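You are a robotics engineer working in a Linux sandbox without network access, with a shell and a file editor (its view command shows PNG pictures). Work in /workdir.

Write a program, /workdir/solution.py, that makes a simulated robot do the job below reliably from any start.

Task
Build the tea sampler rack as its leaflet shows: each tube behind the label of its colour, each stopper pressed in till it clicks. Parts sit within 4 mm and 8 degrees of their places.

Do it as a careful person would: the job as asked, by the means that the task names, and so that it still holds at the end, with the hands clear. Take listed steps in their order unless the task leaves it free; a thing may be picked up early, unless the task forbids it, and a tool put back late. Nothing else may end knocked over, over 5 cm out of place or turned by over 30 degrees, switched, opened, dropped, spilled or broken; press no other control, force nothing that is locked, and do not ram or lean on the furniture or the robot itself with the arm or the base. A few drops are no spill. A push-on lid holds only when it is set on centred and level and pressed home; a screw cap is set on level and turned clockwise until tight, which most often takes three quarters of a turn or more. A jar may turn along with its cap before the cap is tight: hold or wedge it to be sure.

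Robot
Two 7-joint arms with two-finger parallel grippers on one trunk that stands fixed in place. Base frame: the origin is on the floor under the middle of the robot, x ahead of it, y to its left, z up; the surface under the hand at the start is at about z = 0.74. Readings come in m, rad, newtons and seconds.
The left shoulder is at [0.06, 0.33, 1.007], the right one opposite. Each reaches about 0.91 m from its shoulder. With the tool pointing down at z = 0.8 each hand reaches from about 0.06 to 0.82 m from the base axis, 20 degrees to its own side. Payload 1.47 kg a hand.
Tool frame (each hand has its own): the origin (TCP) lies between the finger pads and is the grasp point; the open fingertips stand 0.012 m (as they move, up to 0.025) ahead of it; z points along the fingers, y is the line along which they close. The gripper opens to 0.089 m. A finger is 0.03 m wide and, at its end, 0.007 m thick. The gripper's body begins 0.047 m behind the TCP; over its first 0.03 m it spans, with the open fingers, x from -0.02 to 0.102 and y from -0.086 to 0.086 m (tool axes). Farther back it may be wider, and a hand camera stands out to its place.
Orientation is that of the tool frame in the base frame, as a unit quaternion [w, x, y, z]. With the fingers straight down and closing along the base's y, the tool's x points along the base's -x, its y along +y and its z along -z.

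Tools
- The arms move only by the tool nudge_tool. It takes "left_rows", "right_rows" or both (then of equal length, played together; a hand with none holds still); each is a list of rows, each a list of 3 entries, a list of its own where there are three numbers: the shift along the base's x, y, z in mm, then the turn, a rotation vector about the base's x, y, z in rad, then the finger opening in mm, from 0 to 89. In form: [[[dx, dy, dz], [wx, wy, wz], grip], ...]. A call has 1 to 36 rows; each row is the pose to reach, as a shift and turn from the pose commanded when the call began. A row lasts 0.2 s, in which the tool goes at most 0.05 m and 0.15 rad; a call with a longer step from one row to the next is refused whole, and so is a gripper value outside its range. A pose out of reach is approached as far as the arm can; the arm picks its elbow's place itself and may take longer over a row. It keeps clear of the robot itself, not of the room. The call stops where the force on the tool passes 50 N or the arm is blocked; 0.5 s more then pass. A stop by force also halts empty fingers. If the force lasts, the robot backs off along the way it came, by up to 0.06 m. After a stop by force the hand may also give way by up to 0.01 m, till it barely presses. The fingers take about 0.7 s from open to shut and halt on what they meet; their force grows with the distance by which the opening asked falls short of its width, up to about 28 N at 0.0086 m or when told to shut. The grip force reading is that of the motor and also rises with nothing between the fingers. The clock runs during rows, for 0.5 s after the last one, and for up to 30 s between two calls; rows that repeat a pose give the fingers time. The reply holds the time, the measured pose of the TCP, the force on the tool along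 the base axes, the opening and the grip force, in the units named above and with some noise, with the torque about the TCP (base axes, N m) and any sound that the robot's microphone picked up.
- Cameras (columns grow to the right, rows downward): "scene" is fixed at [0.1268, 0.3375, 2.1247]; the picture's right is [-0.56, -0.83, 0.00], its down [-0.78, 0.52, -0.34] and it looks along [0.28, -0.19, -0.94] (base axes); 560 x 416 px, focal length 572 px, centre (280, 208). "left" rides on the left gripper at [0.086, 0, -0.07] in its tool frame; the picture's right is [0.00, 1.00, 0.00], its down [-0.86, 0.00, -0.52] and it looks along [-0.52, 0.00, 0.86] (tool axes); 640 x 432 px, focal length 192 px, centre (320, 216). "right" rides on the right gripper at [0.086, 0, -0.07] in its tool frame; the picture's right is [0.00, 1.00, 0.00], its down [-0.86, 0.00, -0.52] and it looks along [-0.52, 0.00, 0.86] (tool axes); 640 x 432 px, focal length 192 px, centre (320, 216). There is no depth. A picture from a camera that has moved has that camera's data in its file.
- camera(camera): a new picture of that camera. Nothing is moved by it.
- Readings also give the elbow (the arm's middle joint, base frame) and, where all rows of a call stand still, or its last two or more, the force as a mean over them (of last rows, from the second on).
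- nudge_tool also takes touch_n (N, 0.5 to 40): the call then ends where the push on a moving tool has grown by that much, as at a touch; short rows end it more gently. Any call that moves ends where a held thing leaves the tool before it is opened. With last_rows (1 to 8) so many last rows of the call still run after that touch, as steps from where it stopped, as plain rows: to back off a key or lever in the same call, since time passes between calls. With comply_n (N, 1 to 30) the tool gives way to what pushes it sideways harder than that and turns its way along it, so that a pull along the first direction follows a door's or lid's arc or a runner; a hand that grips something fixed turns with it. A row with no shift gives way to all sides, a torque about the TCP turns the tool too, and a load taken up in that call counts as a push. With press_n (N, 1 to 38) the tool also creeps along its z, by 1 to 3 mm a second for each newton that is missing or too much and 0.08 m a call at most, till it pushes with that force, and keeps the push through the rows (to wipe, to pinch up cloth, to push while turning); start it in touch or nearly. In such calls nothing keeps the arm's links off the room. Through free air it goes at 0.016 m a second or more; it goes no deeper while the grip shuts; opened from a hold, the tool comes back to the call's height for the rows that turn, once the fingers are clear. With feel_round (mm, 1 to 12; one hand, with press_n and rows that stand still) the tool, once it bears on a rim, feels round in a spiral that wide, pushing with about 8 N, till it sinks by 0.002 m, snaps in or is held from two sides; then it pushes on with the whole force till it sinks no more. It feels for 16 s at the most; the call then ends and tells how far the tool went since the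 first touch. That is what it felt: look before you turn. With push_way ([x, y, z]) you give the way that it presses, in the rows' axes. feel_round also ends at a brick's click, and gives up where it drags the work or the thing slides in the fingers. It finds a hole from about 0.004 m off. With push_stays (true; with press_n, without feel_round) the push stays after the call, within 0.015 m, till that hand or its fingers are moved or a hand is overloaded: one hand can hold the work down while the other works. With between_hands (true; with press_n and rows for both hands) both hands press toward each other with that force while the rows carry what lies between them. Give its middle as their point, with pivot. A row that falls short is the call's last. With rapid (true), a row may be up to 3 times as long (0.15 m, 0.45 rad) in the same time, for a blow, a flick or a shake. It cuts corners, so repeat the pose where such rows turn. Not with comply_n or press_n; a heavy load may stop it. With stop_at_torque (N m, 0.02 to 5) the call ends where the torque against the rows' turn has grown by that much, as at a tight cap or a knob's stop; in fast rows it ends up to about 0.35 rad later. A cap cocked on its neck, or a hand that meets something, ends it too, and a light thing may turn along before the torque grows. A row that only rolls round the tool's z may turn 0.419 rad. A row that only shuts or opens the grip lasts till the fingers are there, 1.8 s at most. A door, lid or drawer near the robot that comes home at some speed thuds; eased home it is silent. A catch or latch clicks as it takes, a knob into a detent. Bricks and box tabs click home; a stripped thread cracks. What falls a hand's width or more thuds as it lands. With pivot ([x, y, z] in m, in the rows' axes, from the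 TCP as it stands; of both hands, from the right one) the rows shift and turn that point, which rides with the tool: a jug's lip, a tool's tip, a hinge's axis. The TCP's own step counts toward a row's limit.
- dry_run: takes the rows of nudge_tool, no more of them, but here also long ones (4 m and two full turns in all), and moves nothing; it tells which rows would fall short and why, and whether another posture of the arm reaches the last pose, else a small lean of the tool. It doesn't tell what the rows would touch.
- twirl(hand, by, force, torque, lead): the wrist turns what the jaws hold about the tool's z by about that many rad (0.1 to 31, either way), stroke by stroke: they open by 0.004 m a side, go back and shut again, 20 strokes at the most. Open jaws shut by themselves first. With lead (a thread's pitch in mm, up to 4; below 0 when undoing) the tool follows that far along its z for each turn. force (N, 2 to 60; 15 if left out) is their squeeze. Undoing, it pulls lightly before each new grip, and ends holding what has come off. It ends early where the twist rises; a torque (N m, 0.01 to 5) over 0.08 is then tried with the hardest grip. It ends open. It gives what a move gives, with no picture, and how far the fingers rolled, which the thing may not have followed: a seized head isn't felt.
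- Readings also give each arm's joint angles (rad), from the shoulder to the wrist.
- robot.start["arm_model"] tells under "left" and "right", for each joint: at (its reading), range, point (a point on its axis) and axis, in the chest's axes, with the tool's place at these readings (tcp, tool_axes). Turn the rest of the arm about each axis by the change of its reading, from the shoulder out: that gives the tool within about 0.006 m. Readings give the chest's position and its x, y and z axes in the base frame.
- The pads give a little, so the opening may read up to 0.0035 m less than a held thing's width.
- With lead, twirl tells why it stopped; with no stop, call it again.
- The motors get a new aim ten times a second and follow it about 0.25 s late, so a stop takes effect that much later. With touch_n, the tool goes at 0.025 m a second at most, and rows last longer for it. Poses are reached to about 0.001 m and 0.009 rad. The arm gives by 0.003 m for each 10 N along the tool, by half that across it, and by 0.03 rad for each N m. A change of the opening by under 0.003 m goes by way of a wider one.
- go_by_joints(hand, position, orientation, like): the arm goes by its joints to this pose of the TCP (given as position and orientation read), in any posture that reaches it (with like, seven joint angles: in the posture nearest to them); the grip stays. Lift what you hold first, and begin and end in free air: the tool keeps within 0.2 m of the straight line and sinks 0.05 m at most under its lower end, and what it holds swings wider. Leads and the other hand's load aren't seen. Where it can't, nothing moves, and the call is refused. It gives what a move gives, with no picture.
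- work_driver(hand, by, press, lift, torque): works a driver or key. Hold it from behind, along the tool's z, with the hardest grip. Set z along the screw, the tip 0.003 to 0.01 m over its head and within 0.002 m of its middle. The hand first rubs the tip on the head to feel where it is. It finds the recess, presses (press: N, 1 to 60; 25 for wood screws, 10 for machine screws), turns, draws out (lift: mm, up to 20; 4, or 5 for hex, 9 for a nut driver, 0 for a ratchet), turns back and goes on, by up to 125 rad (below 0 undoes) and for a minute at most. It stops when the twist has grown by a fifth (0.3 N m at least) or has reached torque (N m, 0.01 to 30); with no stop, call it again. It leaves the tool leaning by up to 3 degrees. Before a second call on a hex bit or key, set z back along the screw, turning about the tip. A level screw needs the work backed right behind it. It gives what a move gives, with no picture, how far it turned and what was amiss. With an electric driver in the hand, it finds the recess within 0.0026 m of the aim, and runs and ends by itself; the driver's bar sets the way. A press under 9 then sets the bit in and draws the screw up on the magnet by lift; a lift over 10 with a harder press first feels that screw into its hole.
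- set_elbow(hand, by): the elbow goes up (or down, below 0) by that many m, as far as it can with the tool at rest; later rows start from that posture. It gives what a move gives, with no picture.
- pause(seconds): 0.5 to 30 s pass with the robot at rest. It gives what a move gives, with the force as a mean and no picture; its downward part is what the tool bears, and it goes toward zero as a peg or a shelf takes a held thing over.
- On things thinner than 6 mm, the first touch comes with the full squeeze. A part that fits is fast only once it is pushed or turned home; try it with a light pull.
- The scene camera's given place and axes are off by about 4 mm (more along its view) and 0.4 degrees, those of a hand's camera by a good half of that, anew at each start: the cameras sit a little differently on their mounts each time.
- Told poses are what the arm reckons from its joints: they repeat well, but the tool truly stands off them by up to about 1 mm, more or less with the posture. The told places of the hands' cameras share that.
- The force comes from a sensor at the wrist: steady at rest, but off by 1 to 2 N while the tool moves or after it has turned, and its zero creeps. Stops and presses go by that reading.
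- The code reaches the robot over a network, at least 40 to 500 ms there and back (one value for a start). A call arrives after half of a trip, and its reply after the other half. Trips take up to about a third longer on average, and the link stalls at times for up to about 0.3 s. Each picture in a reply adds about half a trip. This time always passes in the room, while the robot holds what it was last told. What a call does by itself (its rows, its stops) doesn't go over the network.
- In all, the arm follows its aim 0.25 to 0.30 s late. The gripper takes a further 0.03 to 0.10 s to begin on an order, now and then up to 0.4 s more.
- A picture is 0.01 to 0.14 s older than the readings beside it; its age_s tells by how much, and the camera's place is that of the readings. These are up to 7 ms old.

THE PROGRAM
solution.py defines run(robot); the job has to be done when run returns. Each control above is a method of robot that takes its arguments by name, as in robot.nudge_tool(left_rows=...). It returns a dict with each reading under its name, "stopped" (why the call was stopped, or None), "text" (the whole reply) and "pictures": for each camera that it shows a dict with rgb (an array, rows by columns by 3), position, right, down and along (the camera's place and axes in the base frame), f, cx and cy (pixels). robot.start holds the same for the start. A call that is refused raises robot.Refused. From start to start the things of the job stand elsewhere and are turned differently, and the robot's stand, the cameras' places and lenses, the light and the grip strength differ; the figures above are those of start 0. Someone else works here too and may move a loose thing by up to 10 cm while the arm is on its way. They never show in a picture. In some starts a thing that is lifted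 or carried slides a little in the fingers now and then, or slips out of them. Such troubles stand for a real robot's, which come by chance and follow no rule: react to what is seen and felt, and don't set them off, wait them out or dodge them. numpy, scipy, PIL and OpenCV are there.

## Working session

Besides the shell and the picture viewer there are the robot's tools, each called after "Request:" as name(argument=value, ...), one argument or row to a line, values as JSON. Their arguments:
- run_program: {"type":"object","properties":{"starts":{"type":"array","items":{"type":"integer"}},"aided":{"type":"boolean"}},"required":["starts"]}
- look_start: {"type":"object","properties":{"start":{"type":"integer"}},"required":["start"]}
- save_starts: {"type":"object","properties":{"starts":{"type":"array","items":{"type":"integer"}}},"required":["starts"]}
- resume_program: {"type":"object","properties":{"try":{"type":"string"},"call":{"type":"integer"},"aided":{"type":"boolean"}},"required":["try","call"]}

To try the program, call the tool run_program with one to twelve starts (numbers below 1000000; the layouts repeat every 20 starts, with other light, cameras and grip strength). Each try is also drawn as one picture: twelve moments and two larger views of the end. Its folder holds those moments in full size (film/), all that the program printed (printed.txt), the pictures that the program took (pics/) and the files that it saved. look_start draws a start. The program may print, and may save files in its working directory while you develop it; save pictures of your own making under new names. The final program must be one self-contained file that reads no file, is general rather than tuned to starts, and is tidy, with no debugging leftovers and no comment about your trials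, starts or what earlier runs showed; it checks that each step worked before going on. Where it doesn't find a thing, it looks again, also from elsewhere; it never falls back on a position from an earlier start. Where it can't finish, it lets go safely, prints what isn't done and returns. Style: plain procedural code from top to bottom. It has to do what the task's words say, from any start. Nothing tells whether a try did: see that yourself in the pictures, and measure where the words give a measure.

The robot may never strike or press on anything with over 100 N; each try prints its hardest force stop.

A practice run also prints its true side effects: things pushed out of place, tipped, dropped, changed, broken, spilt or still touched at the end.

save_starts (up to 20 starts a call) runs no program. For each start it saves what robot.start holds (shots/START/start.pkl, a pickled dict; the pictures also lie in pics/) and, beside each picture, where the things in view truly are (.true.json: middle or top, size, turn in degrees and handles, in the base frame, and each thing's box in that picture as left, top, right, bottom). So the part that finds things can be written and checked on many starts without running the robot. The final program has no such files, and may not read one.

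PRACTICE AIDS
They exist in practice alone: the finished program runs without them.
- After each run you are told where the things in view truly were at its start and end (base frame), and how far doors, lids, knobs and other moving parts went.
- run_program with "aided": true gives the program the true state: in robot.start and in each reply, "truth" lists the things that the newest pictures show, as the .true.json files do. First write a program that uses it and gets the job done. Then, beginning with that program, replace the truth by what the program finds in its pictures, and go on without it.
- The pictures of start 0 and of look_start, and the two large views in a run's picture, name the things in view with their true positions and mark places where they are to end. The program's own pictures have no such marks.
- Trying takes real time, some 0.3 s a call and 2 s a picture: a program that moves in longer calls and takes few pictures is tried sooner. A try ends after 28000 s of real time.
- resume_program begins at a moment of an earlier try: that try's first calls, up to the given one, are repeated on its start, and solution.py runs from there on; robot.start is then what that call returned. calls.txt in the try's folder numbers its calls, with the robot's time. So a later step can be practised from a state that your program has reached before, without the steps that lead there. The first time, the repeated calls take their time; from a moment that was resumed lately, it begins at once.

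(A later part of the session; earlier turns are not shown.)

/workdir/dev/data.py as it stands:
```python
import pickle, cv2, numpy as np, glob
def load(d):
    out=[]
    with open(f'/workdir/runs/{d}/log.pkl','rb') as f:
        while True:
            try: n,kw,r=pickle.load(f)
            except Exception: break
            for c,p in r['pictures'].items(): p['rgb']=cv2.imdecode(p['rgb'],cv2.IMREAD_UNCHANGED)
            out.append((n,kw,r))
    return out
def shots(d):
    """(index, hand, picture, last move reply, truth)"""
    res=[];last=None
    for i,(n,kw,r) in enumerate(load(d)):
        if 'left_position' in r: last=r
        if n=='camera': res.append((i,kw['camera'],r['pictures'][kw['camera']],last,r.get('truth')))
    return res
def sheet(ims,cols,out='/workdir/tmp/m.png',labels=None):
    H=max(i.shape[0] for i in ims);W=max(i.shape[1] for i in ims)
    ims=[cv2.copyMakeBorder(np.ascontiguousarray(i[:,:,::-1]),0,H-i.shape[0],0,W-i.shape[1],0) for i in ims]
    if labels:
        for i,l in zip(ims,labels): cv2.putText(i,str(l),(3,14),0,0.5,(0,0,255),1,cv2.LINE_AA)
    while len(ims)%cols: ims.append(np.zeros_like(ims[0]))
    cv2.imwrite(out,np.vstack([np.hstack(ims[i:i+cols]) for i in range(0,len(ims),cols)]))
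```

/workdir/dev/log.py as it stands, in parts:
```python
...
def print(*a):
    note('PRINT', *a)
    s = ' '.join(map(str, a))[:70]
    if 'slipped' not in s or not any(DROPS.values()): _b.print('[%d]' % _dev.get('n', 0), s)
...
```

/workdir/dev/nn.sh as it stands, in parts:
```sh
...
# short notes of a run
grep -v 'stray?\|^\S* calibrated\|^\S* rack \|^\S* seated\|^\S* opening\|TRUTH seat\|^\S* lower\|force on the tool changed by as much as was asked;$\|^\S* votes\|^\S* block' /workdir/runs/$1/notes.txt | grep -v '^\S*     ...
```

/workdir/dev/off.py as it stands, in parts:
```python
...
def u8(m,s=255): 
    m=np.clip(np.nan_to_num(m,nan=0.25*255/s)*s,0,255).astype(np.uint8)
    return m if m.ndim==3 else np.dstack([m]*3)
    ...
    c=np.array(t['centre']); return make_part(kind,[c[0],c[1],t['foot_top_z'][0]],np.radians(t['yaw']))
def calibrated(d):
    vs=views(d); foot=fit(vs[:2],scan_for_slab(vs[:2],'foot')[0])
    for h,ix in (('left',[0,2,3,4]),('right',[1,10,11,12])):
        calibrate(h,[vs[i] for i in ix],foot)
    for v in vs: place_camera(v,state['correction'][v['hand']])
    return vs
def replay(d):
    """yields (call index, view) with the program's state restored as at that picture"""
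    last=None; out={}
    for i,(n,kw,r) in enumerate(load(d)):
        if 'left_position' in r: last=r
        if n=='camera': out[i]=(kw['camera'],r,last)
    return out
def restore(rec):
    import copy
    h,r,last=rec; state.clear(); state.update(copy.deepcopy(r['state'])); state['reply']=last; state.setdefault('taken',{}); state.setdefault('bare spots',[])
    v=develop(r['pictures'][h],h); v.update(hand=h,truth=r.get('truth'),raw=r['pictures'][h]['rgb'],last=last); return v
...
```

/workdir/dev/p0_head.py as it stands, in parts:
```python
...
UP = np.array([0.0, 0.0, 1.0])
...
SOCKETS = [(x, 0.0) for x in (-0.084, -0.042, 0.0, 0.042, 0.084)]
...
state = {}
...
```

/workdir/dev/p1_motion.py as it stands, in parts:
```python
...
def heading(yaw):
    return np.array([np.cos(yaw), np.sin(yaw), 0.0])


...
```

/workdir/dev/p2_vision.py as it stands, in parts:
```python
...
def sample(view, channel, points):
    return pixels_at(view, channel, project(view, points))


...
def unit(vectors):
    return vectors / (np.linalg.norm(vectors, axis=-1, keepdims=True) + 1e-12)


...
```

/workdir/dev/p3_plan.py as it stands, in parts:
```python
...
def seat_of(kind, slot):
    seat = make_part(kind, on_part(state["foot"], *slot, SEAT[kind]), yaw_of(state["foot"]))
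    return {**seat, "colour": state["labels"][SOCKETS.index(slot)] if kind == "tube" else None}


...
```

```bash
cd /workdir/dev; grep '^\[46[34]\]\|^\[45[0-9]\]\|^\[448\]' ../runs/014_start16/notes.txt | cut -c1-170 | head -20; cat > t26.py <<'E'
from off import *
d=sys.argv[1]; R=replay(d); ims=[];lab=[]
chs=sys.argv[3].split(',')
for i in map(int,sys.argv[2].split(',')):
    i=max(k for k in R if k<=i); v=restore(R[i])
    for ch in chs:
        ims.append((np.clip(v['rgb']*200,0,255).astype(np.uint8) if ch=='rgb' else u8(v[ch]))[:360]); lab.append(f'{i} {ch}')
sheet(ims,len(chs),labels=lab)
E
python3 t26.py 014_start16 448,460,464 rgb,walnut
```

```text
[448] stopper  [-0.2 -0.9] agree 0.93 of 61 score 0.34
[448] stopper search [-0.2 -1. ] agree 0.93 of 61 score 0.34
[448] PRINT Trouble: the stopper is not where it was.
[458] rack rail [0.5 0. ] -0.48 deg agree 0.52 of 136
[458] rack rail [1.8 0.2] -1.23 deg agree 0.54 of 120
[458] rack rail [0.6 1.3] -1.32 deg agree 0.40 of 132
[458] rack rail [ 0.8 -1.4] -1.49 deg agree 0.39 of 110
[458] rack rail [-0.9  4.7] -1.96 deg agree 0.39 of 154
[458] rack rail [-3.1  4.5] -0.78 deg agree 0.52 of 133
[458] rack rail [-1.  7.] 0.69 deg agree 0.37 of 170
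[458] rack rail [ 2.8 -0.4] -1.79 deg agree 0.70 of 76
[464] rack rail [ 0.9 -1.2] 0.08 deg agree 0.48 of 161
[464] seated stopper [ 2.  -1.   2.1] score 0.00
[464] PRINT A stopper is not seen in its place.
[464] seated tube blue vote 0.00
[464] PRINT A tube is not seen in its place.
[464] seated tube yellow vote 0.44
[464] seated tube green vote 0.00
[464] PRINT A tube is not seen in its place.
[464] seated tube cream vote 0.02
```

View /workdir/tmp/m.png

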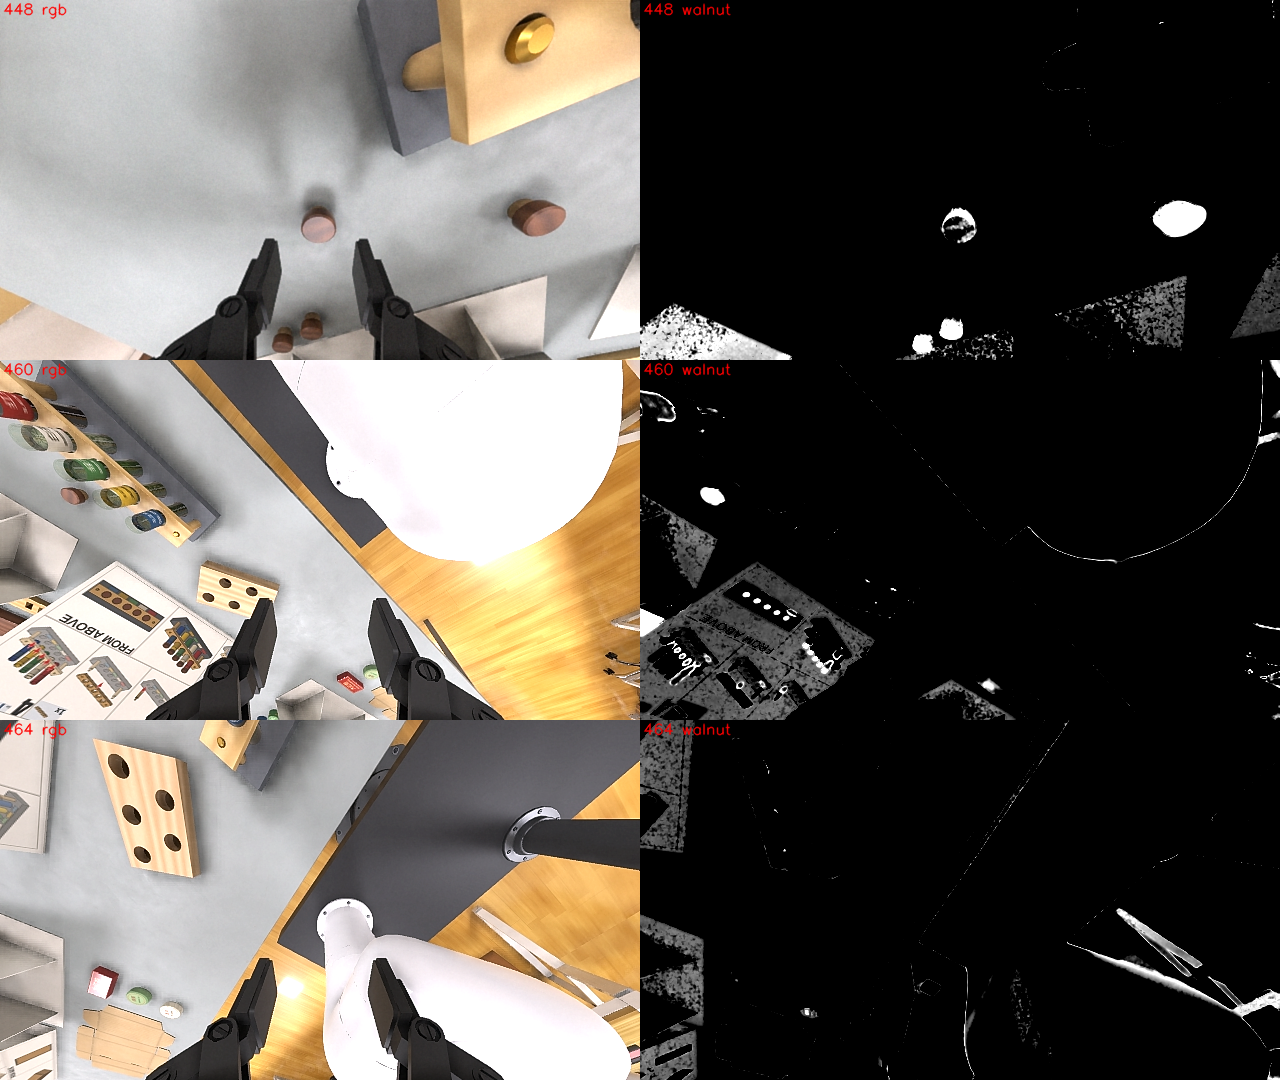

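```bash
cd /workdir/dev; grep '^\[239\]\|^\[233\]\|^\[357\]' ../runs/014_start3/notes.txt | cut -c1-170 | head -40; python3 t26.py 014_start3 235,237,239 rgb,tea
```

```text
[233] rack rail [-0.1  0.4] 0.04 deg agree 0.98 of 563
[233] seated tube red vote 0.66
[233] stray? tube cream [ 0.608 -0.055  0.756] tilt 88 score 0.41 True True
[233] stray? tube cream [ 0.607 -0.055  0.757] tilt 90 score 0.42 True True
[233] stray? tube cream [ 0.607 -0.054  0.757] tilt 92 score 0.40 True True
[233] survey ['red', 'cream', 'green', 'yellow', 'blue'] [('bloc', '', [0.509, 0.305], 0.0, ''), ('tube', 'green', [0.537, 0.306], 0.84, ''), ('tube', 'yellow', [0.479, 0
[239] TRUTH [('le tube', [0.608, -0.054, 0.755], 90)]
[239] PRINT Trouble: there is no tube where one seemed to be.
[357] TRUTH [('le tube', [0.608, -0.054, 0.755], 90), ('le tube', [0.537, 0.305, 0.803], 0)]
[357] stray? tube cream [0.506 0.342 0.826] tilt 38 score 0.43 True True
[357] brush left [-0.5   0.87  0.  ] [0.509 0.341 0.867] yaw 2.09 lean 0.00 cost 1.18
```

View /workdir/tmp/m.png

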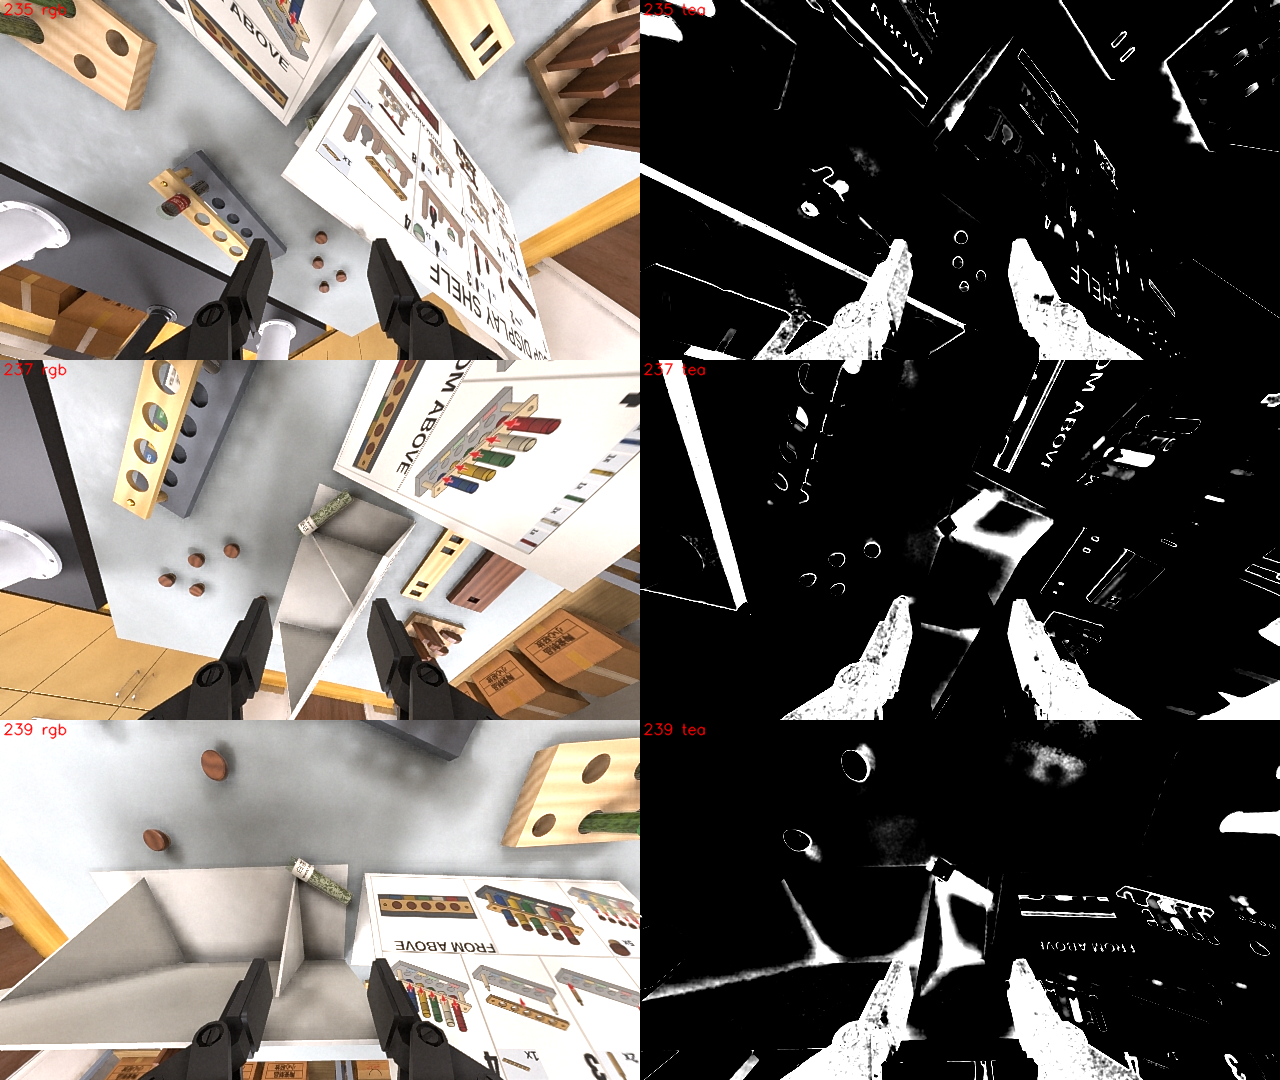

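```bash
cd /workdir/dev; cat > t27.py <<'E'
from off import *
import os
out=[]
for d in sorted(os.listdir('/workdir/runs')):
    if int(d[:3])<9 or not os.path.exists(f'/workdir/runs/{d}/log.pkl'): continue
    R=replay(d); rows=[]; paper=[]
    for i,rec in R.items():
        if 'state' not in rec[1] or not rec[1].get('truth'): continue
        P=np.array(rec[2][rec[0]+'_position'])
        st=[t for t in rec[1]['truth'] if t['name'].endswith('stopper') and t['tilt']<3 and np.linalg.norm(np.array(t['centre'])-P)<0.13]
        if not st and i>12: continue
        v=restore(rec)
        for t in st:
            c=np.array(t['centre'])+[0,0,0.012]
            pts=c+np.array([[x,y,0] for x in (-.005,0,.005) for y in (-.005,0,.005)])
            col=np.stack([sample({**v,'c':np.ascontiguousarray(v['rgb'][...,k])},'c',pts) for k in range(3)],-1)
            if not np.isnan(col).any(): rows.append(col.mean(0))
        if i<=12:
            x=v['rgb'][:350].reshape(-1,3); raw=v['raw'][:350].reshape(-1,3)
            ok=(x[:,1]>1.05)&(raw.max(1)<250)&(np.ptp(x,axis=1)<0.16*x[:,1])
            if ok.sum()>500: paper.append(np.median(x[ok]/x[ok][:,1:2],0))
    if rows:
        a=np.array(rows); hue=(a[:,1]-a[:,2])/(a[:,0]-a[:,2]); w=(a[:,0]-a[:,2])/(a[:,0]+a[:,2]+.1); k=np.argmin(w)
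        b=a/[1.04,1,1.025]; h2=(b[:,1]-b[:,2])/(b[:,0]-b[:,2]); w2=(b[:,0]-b[:,2])/(b[:,0]+b[:,2]+.1)
        print(d,len(a),'hue %.2f..%.2f'%(hue.min(),hue.max()),'w %.3f'%w[k],a[k].round(2),'h2 %.2f..%.2f w2 %.3f'%(h2.min(),h2.max(),w2.min()),'paper',np.median(paper,0).round(3) if paper else '',flush=True)
        out.append((d,a))
pickle.dump(out,open('/workdir/tmp/tops.pkl','wb'))
E
timeout 570 python3 t27.py
```

```text
009_start10 19 hue 0.23..0.33 w 0.120 [0.93 0.77 0.72] h2 0.34..0.37 w2 0.113 paper [1.008 1.    0.995]
009_start12 9 hue 0.28..0.59 w 0.218 [0.55 0.39 0.33] h2 0.33..0.63 w2 0.211 paper [1.026 1.    0.988]
009_start13 21 hue 0.08..0.33 w 0.077 [1.16 1.   0.99] h2 0.24..0.38 w2 0.070 paper [1.033 1.    0.983]
009_start14 18 hue 0.20..0.38 w 0.179 [0.71 0.52 0.48] h2 0.27..0.44 w2 0.173 paper [1.005 1.    0.996]
009_start15 13 hue 0.10..0.33 w 0.090 [0.71 0.6  0.58] h2 0.23..0.37 w2 0.083 paper [1.006 1.    1.   ]
009_start9 14 hue 0.14..0.34 w 0.106 [1.18 0.98 0.94] h2 0.27..0.38 w2 0.099 paper [1.003 1.    1.005]
011_start1 1 hue 0.33..0.33 w 0.300 [0.6 0.4 0.3] h2 0.37..0.37 w2 0.293 paper [1.019 1.    0.998]
011_start16 51 hue -0.43..0.34 w 0.025 [0.81 0.75 0.77] h2 0.04..0.38 w2 0.018 paper [1.004 1.    1.001]
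011_start17 41 hue 0.15..0.33 w 0.103 [0.77 0.64 0.62] h2 0.27..0.38 w2 0.096 paper [1.002 1.    1.   ]
011_start5 71 hue 0.19..0.31 w 0.091 [0.71 0.61 0.59] h2 0.28..0.36 w2 0.084 paper [1.023 1.    0.992]
011_start6 40 hue 0.28..0.61 w 0.253 [0.49 0.34 0.27] h2 0.33..0.64 w2 0.246 paper [1.022 1.    0.995]
011_start7 70 hue 0.16..0.48 w 0.113 [1.03 0.85 0.81] h2 0.25..0.53 w2 0.106 paper [1.027 1.    0.993]
011_start9 2 hue 0.15..0.58 w 0.107 [1.16 0.96 0.92] h2 0.28..0.62 w2 0.100 paper [1.004 1.    1.005]
012_start0 3 hue 0.28..0.29 w 0.239 [0.76 0.53 0.44] h2 0.33..0.34 w2 0.232 paper [1.025 1.    0.988]
012_start13 5 hue 0.18..0.32 w 0.131 [1.02 0.81 0.77] h2 0.27..0.36 w2 0.124 paper [1.033 1.    0.983]
012_start18 2 hue 0.34..0.34 w 0.346 [0.63 0.4  0.28] h2 0.37..0.38 w2 0.340 paper [1.006 1.    1.003]
012_start2 14 hue 0.26..0.33 w 0.186 [0.96 0.73 0.64] h2 0.31..0.39 w2 0.179 paper [1.028 1.    0.99 ]
012_start3 6 hue 0.25..0.39 w 0.221 [0.94 0.68 0.58] h2 0.31..0.44 w2 0.214 paper [1.021 1.    0.991]
012_start8 3 hue 0.31..0.32 w 0.283 [0.84 0.57 0.45] h2 0.35..0.36 w2 0.277 paper [1.025 1.    0.989]
013_start0 6 hue 0.27..0.29 w 0.232 [0.76 0.54 0.45] h2 0.33..0.34 w2 0.225 paper [1.025 1.    0.988]
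013_start13 11 hue 0.17..0.32 w 0.129 [1.01 0.82 0.77] h2 0.27..0.36 w2 0.122 paper [1.034 1.    0.983]
013_start18 13 hue -0.12..0.44 w 0.040 [1.34 1.23 1.24] h2 0.21..0.48 w2 0.033 paper [1.006 1.    1.004]
013_start2 4 hue 0.27..0.33 w 0.263 [0.76 0.52 0.42] h2 0.32..0.37 w2 0.257 paper [1.027 1.    0.991]
013_start8 3 hue 0.30..0.32 w 0.286 [0.84 0.56 0.44] h2 0.35..0.36 w2 0.280 paper [1.025 1.    0.989]
014_start16 62 hue 0.09..0.36 w 0.089 [0.97 0.82 0.81] h2 0.23..0.41 w2 0.083 paper [1.004 1.    1.001]
014_start3 8 hue 0.26..0.36 w 0.211 [0.77 0.56 0.48] h2 0.32..0.41 w2 0.204 paper [1.021 1.    0.991]
014_start8 42 hue 0.00..0.32 w 0.064 [0.99 0.87 0.87] h2 0.20..0.36 w2 0.057 paper [1.024 1.    0.989]
014_start9 2 hue 0.16..0.57 w 0.106 [1.17 0.98 0.94] h2 0.28..0.61 w2 0.099 paper [1.003 1.    1.005]
```

```bash
cd /workdir/dev; cat > t28.py <<'E'
from off import *
import os
out={k:[] for k in ('head side','head top','post side','rail top','plug','red band')}
for d in sorted(os.listdir('/workdir/runs')):
    if int(d[:3]) not in (9,11,14) or not os.path.exists(f'/workdir/runs/{d}/log.pkl'): continue
    R=replay(d)
    for i,rec in list(R.items())[:110]:
        if 'state' not in rec[1] or not rec[1].get('truth') or len(rec[1]['state']['calibrated'])<2: continue
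        v=restore(rec); E=v['position']; T=rec[1]['truth']
        C=[np.ascontiguousarray(cv2.GaussianBlur(v['rgb'],(3,3),0.7)[...,k]) for k in range(3)]
        def col(pts): 
            c=np.stack([sample({**v,'c':x},'c',np.array(pts)) for x in C],-1); return c[~np.isnan(c).any(1)]
        for t in T:
            c=np.array(t['centre']); 
            if t.get('tilt',9)>2 or np.linalg.norm(c-E)>0.22: continue
            to=unit((E-c)*[1,1,0]); el=np.degrees(np.arcsin(unit(E-c)[2]))
            if t['name'].endswith('stopper') and c[2]<0.76:
                out['head top']+=list(col([c+[x,y,.012] for x in (-.005,.005) for y in (-.005,.005)]))
                if el<62: out['head side']+=list(col([c+0.014*to+0.005*UP]))
                if el<52: out['plug']+=list(col([c+0.010*to-0.0085*UP]))
            if t['name'].endswith('post') and el<65 and c[2]<0.782: out['post side']+=list(col([c+0.008*to+z*UP for z in (-.025,-.01,.005,.018)]))
            if t['name'].endswith('rail') and c[2]<0.75: out['rail top']+=list(col([c+0.005*UP+heading(np.radians(t['yaw']))*x for x in (-.1,-.063,-.021,.021,.063,.1)]))
            if t['name'].endswith('tube') and el<65 and state['labels'] and c[2]>0.804 and np.linalg.norm((c-seat_of('tube',SOCKETS[state['labels'].index('red')])['origin'])[:2])<0.004 and not state['held']:
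                out['red band']+=list(col([c+0.0125*to+z*UP for z in (.022,.03,.04)]))
pickle.dump(out,open('/workdir/tmp/cols.pkl','wb'))
for k,a in out.items():
    a=np.array(a)
    if not len(a): continue
    r,g,b=a.T; q=[1,5,25,50,75,95,99]
    print(k,len(a),'hue',np.percentile((g-b)/np.maximum(r-b,.01),q).round(2),'h2',np.percentile((1.04*g-b)/np.maximum(r-b,.01),q).round(2),'w',np.percentile((r-b)/(r+b+.1),q).round(2))
E
timeout 570 python3 t28.py
```

```text
head side 326 hue [0.24 0.28 0.32 0.33 0.35 0.39 0.53] h2 [0.3  0.35 0.37 0.39 0.41 0.45 0.59] w [0.15 0.19 0.24 0.28 0.31 0.35 0.45]
head top 1479 hue [0.01 0.12 0.24 0.29 0.32 0.35 0.49] h2 [0.27 0.3  0.33 0.36 0.38 0.41 0.59] w [0.06 0.09 0.18 0.25 0.3  0.35 0.38]
post side 375 hue [0.52 0.53 0.54 0.55 0.56 0.58 0.59] h2 [0.58 0.59 0.6  0.62 0.63 0.64 0.66] w [0.26 0.27 0.29 0.3  0.32 0.35 0.36]
rail top 236 hue [0.51 0.53 0.54 0.56 0.57 0.58 0.59] h2 [0.58 0.59 0.61 0.63 0.64 0.65 0.66] w [0.22 0.24 0.27 0.29 0.31 0.33 0.35]
plug 232 hue [0.34 0.42 0.48 0.5  0.52 0.56 0.58] h2 [0.45 0.52 0.56 0.58 0.6  0.7  0.9 ] w [0.04 0.1  0.18 0.23 0.26 0.3  0.36]
red band 141 hue [0.06 0.07 0.09 0.1  0.12 0.17 0.25] h2 [0.07 0.08 0.11 0.13 0.15 0.22 0.28] w [0.2  0.24 0.38 0.46 0.51 0.54 0.55]
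```

```bash
cd /workdir/runs; cat 009_*/notes.txt 011_*/notes.txt 014_*/notes.txt | grep -B1 '\] place ' | grep 'rack ' | sed 's/.*rack \([a-z]*\).*agree \([0-9.]*\) of \([0-9]*\)/\1 \2 \3/' > /workdir/tmp/ag.txt; python3 - <<'E'
import numpy as np
L=[l.split() for l in open('/workdir/tmp/ag.txt')]
for k in ('foot','rail'):
    a=np.array([[float(x[1]),float(x[2])] for x in L if x[0]==k]); print(k,len(a),'agree',np.sort(a[:,0])[:14],'n',np.sort(a[:,1])[:24])
E
grep -h 'Trouble' 00[6-9]*/notes.txt 01[01]*/notes.txt | sed 's/^\[[0-9]*\] //' | cut -c1-90 | sort | uniq -c | sort -rn; grep -B3 'held thing left' 0*/notes.txt | grep 'held thing left\|pick\|opening' | cut -c1-110
```

```text
foot 34 agree [0.89 0.92 0.94 0.97 0.98 0.99 0.99 0.99 1.   1.   1.   1.   1.   1.  ] n [ 55.  56.  56.  58.  60.  60.  61.  63.  64.  67.  69.  70.  79.  79.
  92.  93. 100. 110. 111. 111. 114. 114. 114. 115.]
rail 72 agree [0.73 0.74 0.74 0.76 0.76 0.8  0.82 0.83 0.83 0.86 0.86 0.86 0.87 0.87] n [18. 18. 19. 19. 20. 20. 20. 21. 21. 21. 21. 22. 22. 22. 22. 23. 23. 24.
 24. 33. 35. 35. 36. 38.]
     12 PRINT Trouble: the rack is not where it was.
     11 PRINT Trouble: the post is not where it was.
     11 PRINT Trouble: no hand gets at the post.
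     10 PRINT Trouble: there is no post where one seemed to be.
      6 PRINT Trouble: the rack's foot is not where it was.
      5 PRINT Trouble: no loose post is to be seen.
      4 PRINT Trouble: there is no tube where one seemed to be.
      4 PRINT Trouble: the tube is not where it was.
      4 PRINT Trouble: the right hand fell short of its goal.
      4 PRINT Trouble: the left hand was stopped: stopped in row 13 (left hand): the force on the 
      3 PRINT Trouble: the post slipped out of the fingers.
      3 PRINT Trouble: the left hand was stopped: stopped in row 5 (left hand): the force on the t
      3 PRINT Trouble: the left hand was stopped: stopped in row 4 (left hand): the force on the t
      2 PRINT Trouble: the tube does not sit in its place.
      2 PRINT Trouble: the rail is not between the fingers.
      2 PRINT Trouble: the post is not between the fingers.
      2 PRINT Trouble: the left hand was stopped: stopped in row 7 (left hand): the force on the t
      2 PRINT Trouble: the left hand was stopped: stopped in row 6 (left hand): the force on the t
      2 PRINT Trouble: the left hand was stopped: stopped in row 11 (left hand): the force on the 
      2 PRINT Trouble: the left hand was stopped: stopped in row 10 (left hand): the force on the 
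      1 PRINT Trouble: the stopper slipped out of the fingers.
      1 PRINT Trouble: the stopper does not go in.
      1 PRINT Trouble: the right hand was stopped: stopped in row 9 (right hand): the force on the
      1 PRINT Trouble: the right hand was stopped: stopped in row 28 (right hand): the force on th
      1 PRINT Trouble: the right hand was stopped: stopped in row 17 (right hand): the force on th
      1 PRINT Trouble: the rail slipped out of the fingers.
      1 PRINT Trouble: the rail is not where it was.
      1 PRINT Trouble: the left hand was stopped: stopped in row 9 (left hand): the force on the t
      1 PRINT Trouble: the left hand was stopped: stopped in row 3 (left hand): the force on the t
      1 PRINT Trouble: the left hand was stopped: stopped in row 12 (left hand): the force on the 
      1 PRINT Trouble: no hand gets at the tube.
008_start6/notes.txt-[43] pick post right turn 1.52 cost 0.26 room 0.055 [0.403, -0.85, 0.089, 3.005, 0.075, 0
008_start6/notes.txt-[46] opening 0.0161
008_start6/notes.txt:[49]    t=104.9 heard=thud stopped=stopped in row 9 (right hand): the held thing left the
008_start7/notes.txt-[28] pick post right turn 1.06 cost 0.30 room 0.017 [0.208, -0.951, 0.08, 3.047, 0.072, 1
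008_start7/notes.txt-[31] opening 0.0155
008_start7/notes.txt:[33]    t=64.9 heard=thud stopped=stopped in row 15 (right hand): the held thing left the
011_start16/notes.txt-[60] pick rail right turn 1.93 lean 0.00 cost 0.34 [0.761, 0.319, -0.147, 2.039, 0.065, 
011_start16/notes.txt-[63] opening 0.042
011_start16/notes.txt:[65]    t=138.7 heard=None stopped=stopped in row 10 (right hand): the held thing left t
011_start16/notes.txt-[242] pick stopper right turn 0.39 lean 0.00 cost 2.74 [0.178, 0.278, -0.058, 2.169, 0.0
011_start16/notes.txt-[245] opening 0.0275
011_start16/notes.txt:[247]    t=559.5 heard=None stopped=stopped in row 15 (right hand): the held thing left 
012_start2/notes.txt:[122]    t=295.7 heard=None stopped=stopped in row 12 (right hand): the held thing left t
014_start16/notes.txt-[166] pick stopper right turn 1.60 lean 0.00 cost 0.08 [0.302, -0.253, -0.293, 2.8, -0.1
014_start16/notes.txt-[169] opening 0.0272
014_start16/notes.txt:[171]    t=398.6 heard=None stopped=stopped in row 22 (right hand): the held thing left 
014_start3/notes.txt-[109] opening 0.0156
014_start3/notes.txt:[113]    t=270.3 heard=None stopped=stopped in row 15 (right hand): the held thing left t
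```

```bash
cd /workdir/dev; mkdir -p bak4; cp p*.py log.py bak4/; cat ed.py; cat t22.py; cat cases2.py
```

```text
def sub(f, *pairs):
    p=open(f).read()
    for a,b in pairs:
        assert p.count(a)==1,(f,p.count(a),a)
        p=p.replace(a,b)
    open(f,'w').write(p)
def between(f,a,b,new):
    p=open(f).read(); i=p.index(a); j=p.index(b,i); open(f,'w').write(p[:i]+new+p[j:])
from off import *
import off, time
C=pickle.load(open(sys.argv[1],'rb')); what=sys.argv[2]; part,parts=int(sys.argv[3]),int(sys.argv[4])
off.note=lambda *a:None
def setup(c):
    fv=[restore(r) for r in c['first']]
    state.update(c['known']); kn=all_but(None)
    vs=[restore(r) for r in c['recs']]
    for v in fv: place_camera(v,state['correction'][v['hand']])
    state['first views']=[without(v,[p for p in kn if p['kind'] not in('foot','block')]) for v in fv]
    state['loose']=[p for p in c['after']['loose'] if 'stray' not in p]; state['built']=c['after']['built']; state['foot']=c['after']['foot']
    tr={}
    for r in c['recs']:
        for t in r[1]['truth']: tr[(t['name'],tuple(t['centre']))]=t
    strays=[t for t in tr.values() if t['name'].split()[-1] in SIZE and not any(p['kind']==t['name'].split()[-1] and np.hypot(*(middle_of(p)-t['centre'])[:2])<0.009 for p in all_but(None))]
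    return vs,strays
seen=set()
for c in [c for c in C if c['what']==what][part::parts]:
    vs,strays=setup(c)
    likes=missing_parts()
    if what=='inspect':
        s=[p for p in c['after']['loose'] if 'stray' in p][0]; pt=middle_of(s); area=(pt-0.08,pt+0.08); likes=[s]
        strays=[t for t in strays if np.hypot(*(pt-t['centre'])[:2])<0.1]
    else: area=WORK_AREA
    key=(c['run'],str(strays),len(c['recs']),tuple(np.round(c['recs'][0][2]['left_position'],2)),tuple(np.round(c['recs'][0][2]['right_position'],2)))
    if key in seen or not likes: continue
    seen.add(key)
    like=likes[0]; others=all_but(like); t0=time.time()
    confusing = {"post": ("post", "rail", "block"), "rail": ("tube", "block")}.get(like["kind"], (like["kind"],))
    V = among_slabs([without(view, [part for part in others if part["kind"] in confusing], margin=0.005) for view in vs])
    F=sorted(scan_for_strays(V,like,area,others),key=lambda f:-f['score']); good=[];bad=[]
    for f in F:
        m=middle_of(f); cyl=ROUND[like['kind']][0]
        old=there_before(channel_of(like,cyl),on_part(f,0,0,np.linspace(cyl[0],cyl[1],9))).mean()
        gap=over_ground(underside(f['kind'],f['origin'],f['axes'][:,2]),others).min()
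        e=min([(np.linalg.norm(m-t['centre']),t['tilt']) for t in strays],default=(9,0))
        (good if e[0]<0.02 else bad).append('%.2f o%.2f g%.0f'%(f['score'],old,1000*gap)+(' e%.0f t%.0f/%d'%(1000*e[0],np.degrees(np.arccos(f['axes'][2,2])),e[1]) if e[0]<0.02 else ' %s'%np.round(m,2)))
    print(c['run'][9:],c['i'],like['kind'],len(strays),'|',good[:1],'|',bad[:2],'%.1fs'%(time.time()-t0),flush=True)
from off import *
import re, ast, glob, os
def cases(runs):
    out=[]
    for d in runs:
        R=replay(d); txt=open(f'../runs/{d}/notes.txt').read(); ks=sorted(R)
        first=[R[k] for k in ks[:4]]; known=R[ks[4]][1]['state']
        for m in re.finditer(r'\[(\d+)\] (TRUTH \[|survey )',txt):
            i=int(m.group(1)); before=[k for k in ks if k<=i]
            if i<20: continue
            st=R[before[-1]][1]['state']
            if m.group(2)=='survey ':
                n=7 if st['built'] or 'rack' in ''.join(re.findall(r'\[%d\] (\w+)'%i,txt)) else 4
                after=[k for k in ks if k>i]
                if not after: continue
                out.append(dict(run=d,i=i,what='survey',recs=[R[k] for k in before[-n:]],first=first,known=known,after=R[after[0]][1]['state']))
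            else: out.append(dict(run=d,i=i,what='inspect',recs=[R[k] for k in before[-3:]],first=first,known=known,after=st))
    return out
if __name__=='__main__':
    C=cases([os.path.basename(p) for a in sys.argv[2:] for p in sorted(glob.glob('../runs/'+a))]); print(len(C),sum(c['what']=='inspect' for c in C))
    pickle.dump(C,open(sys.argv[1],'wb'))
```

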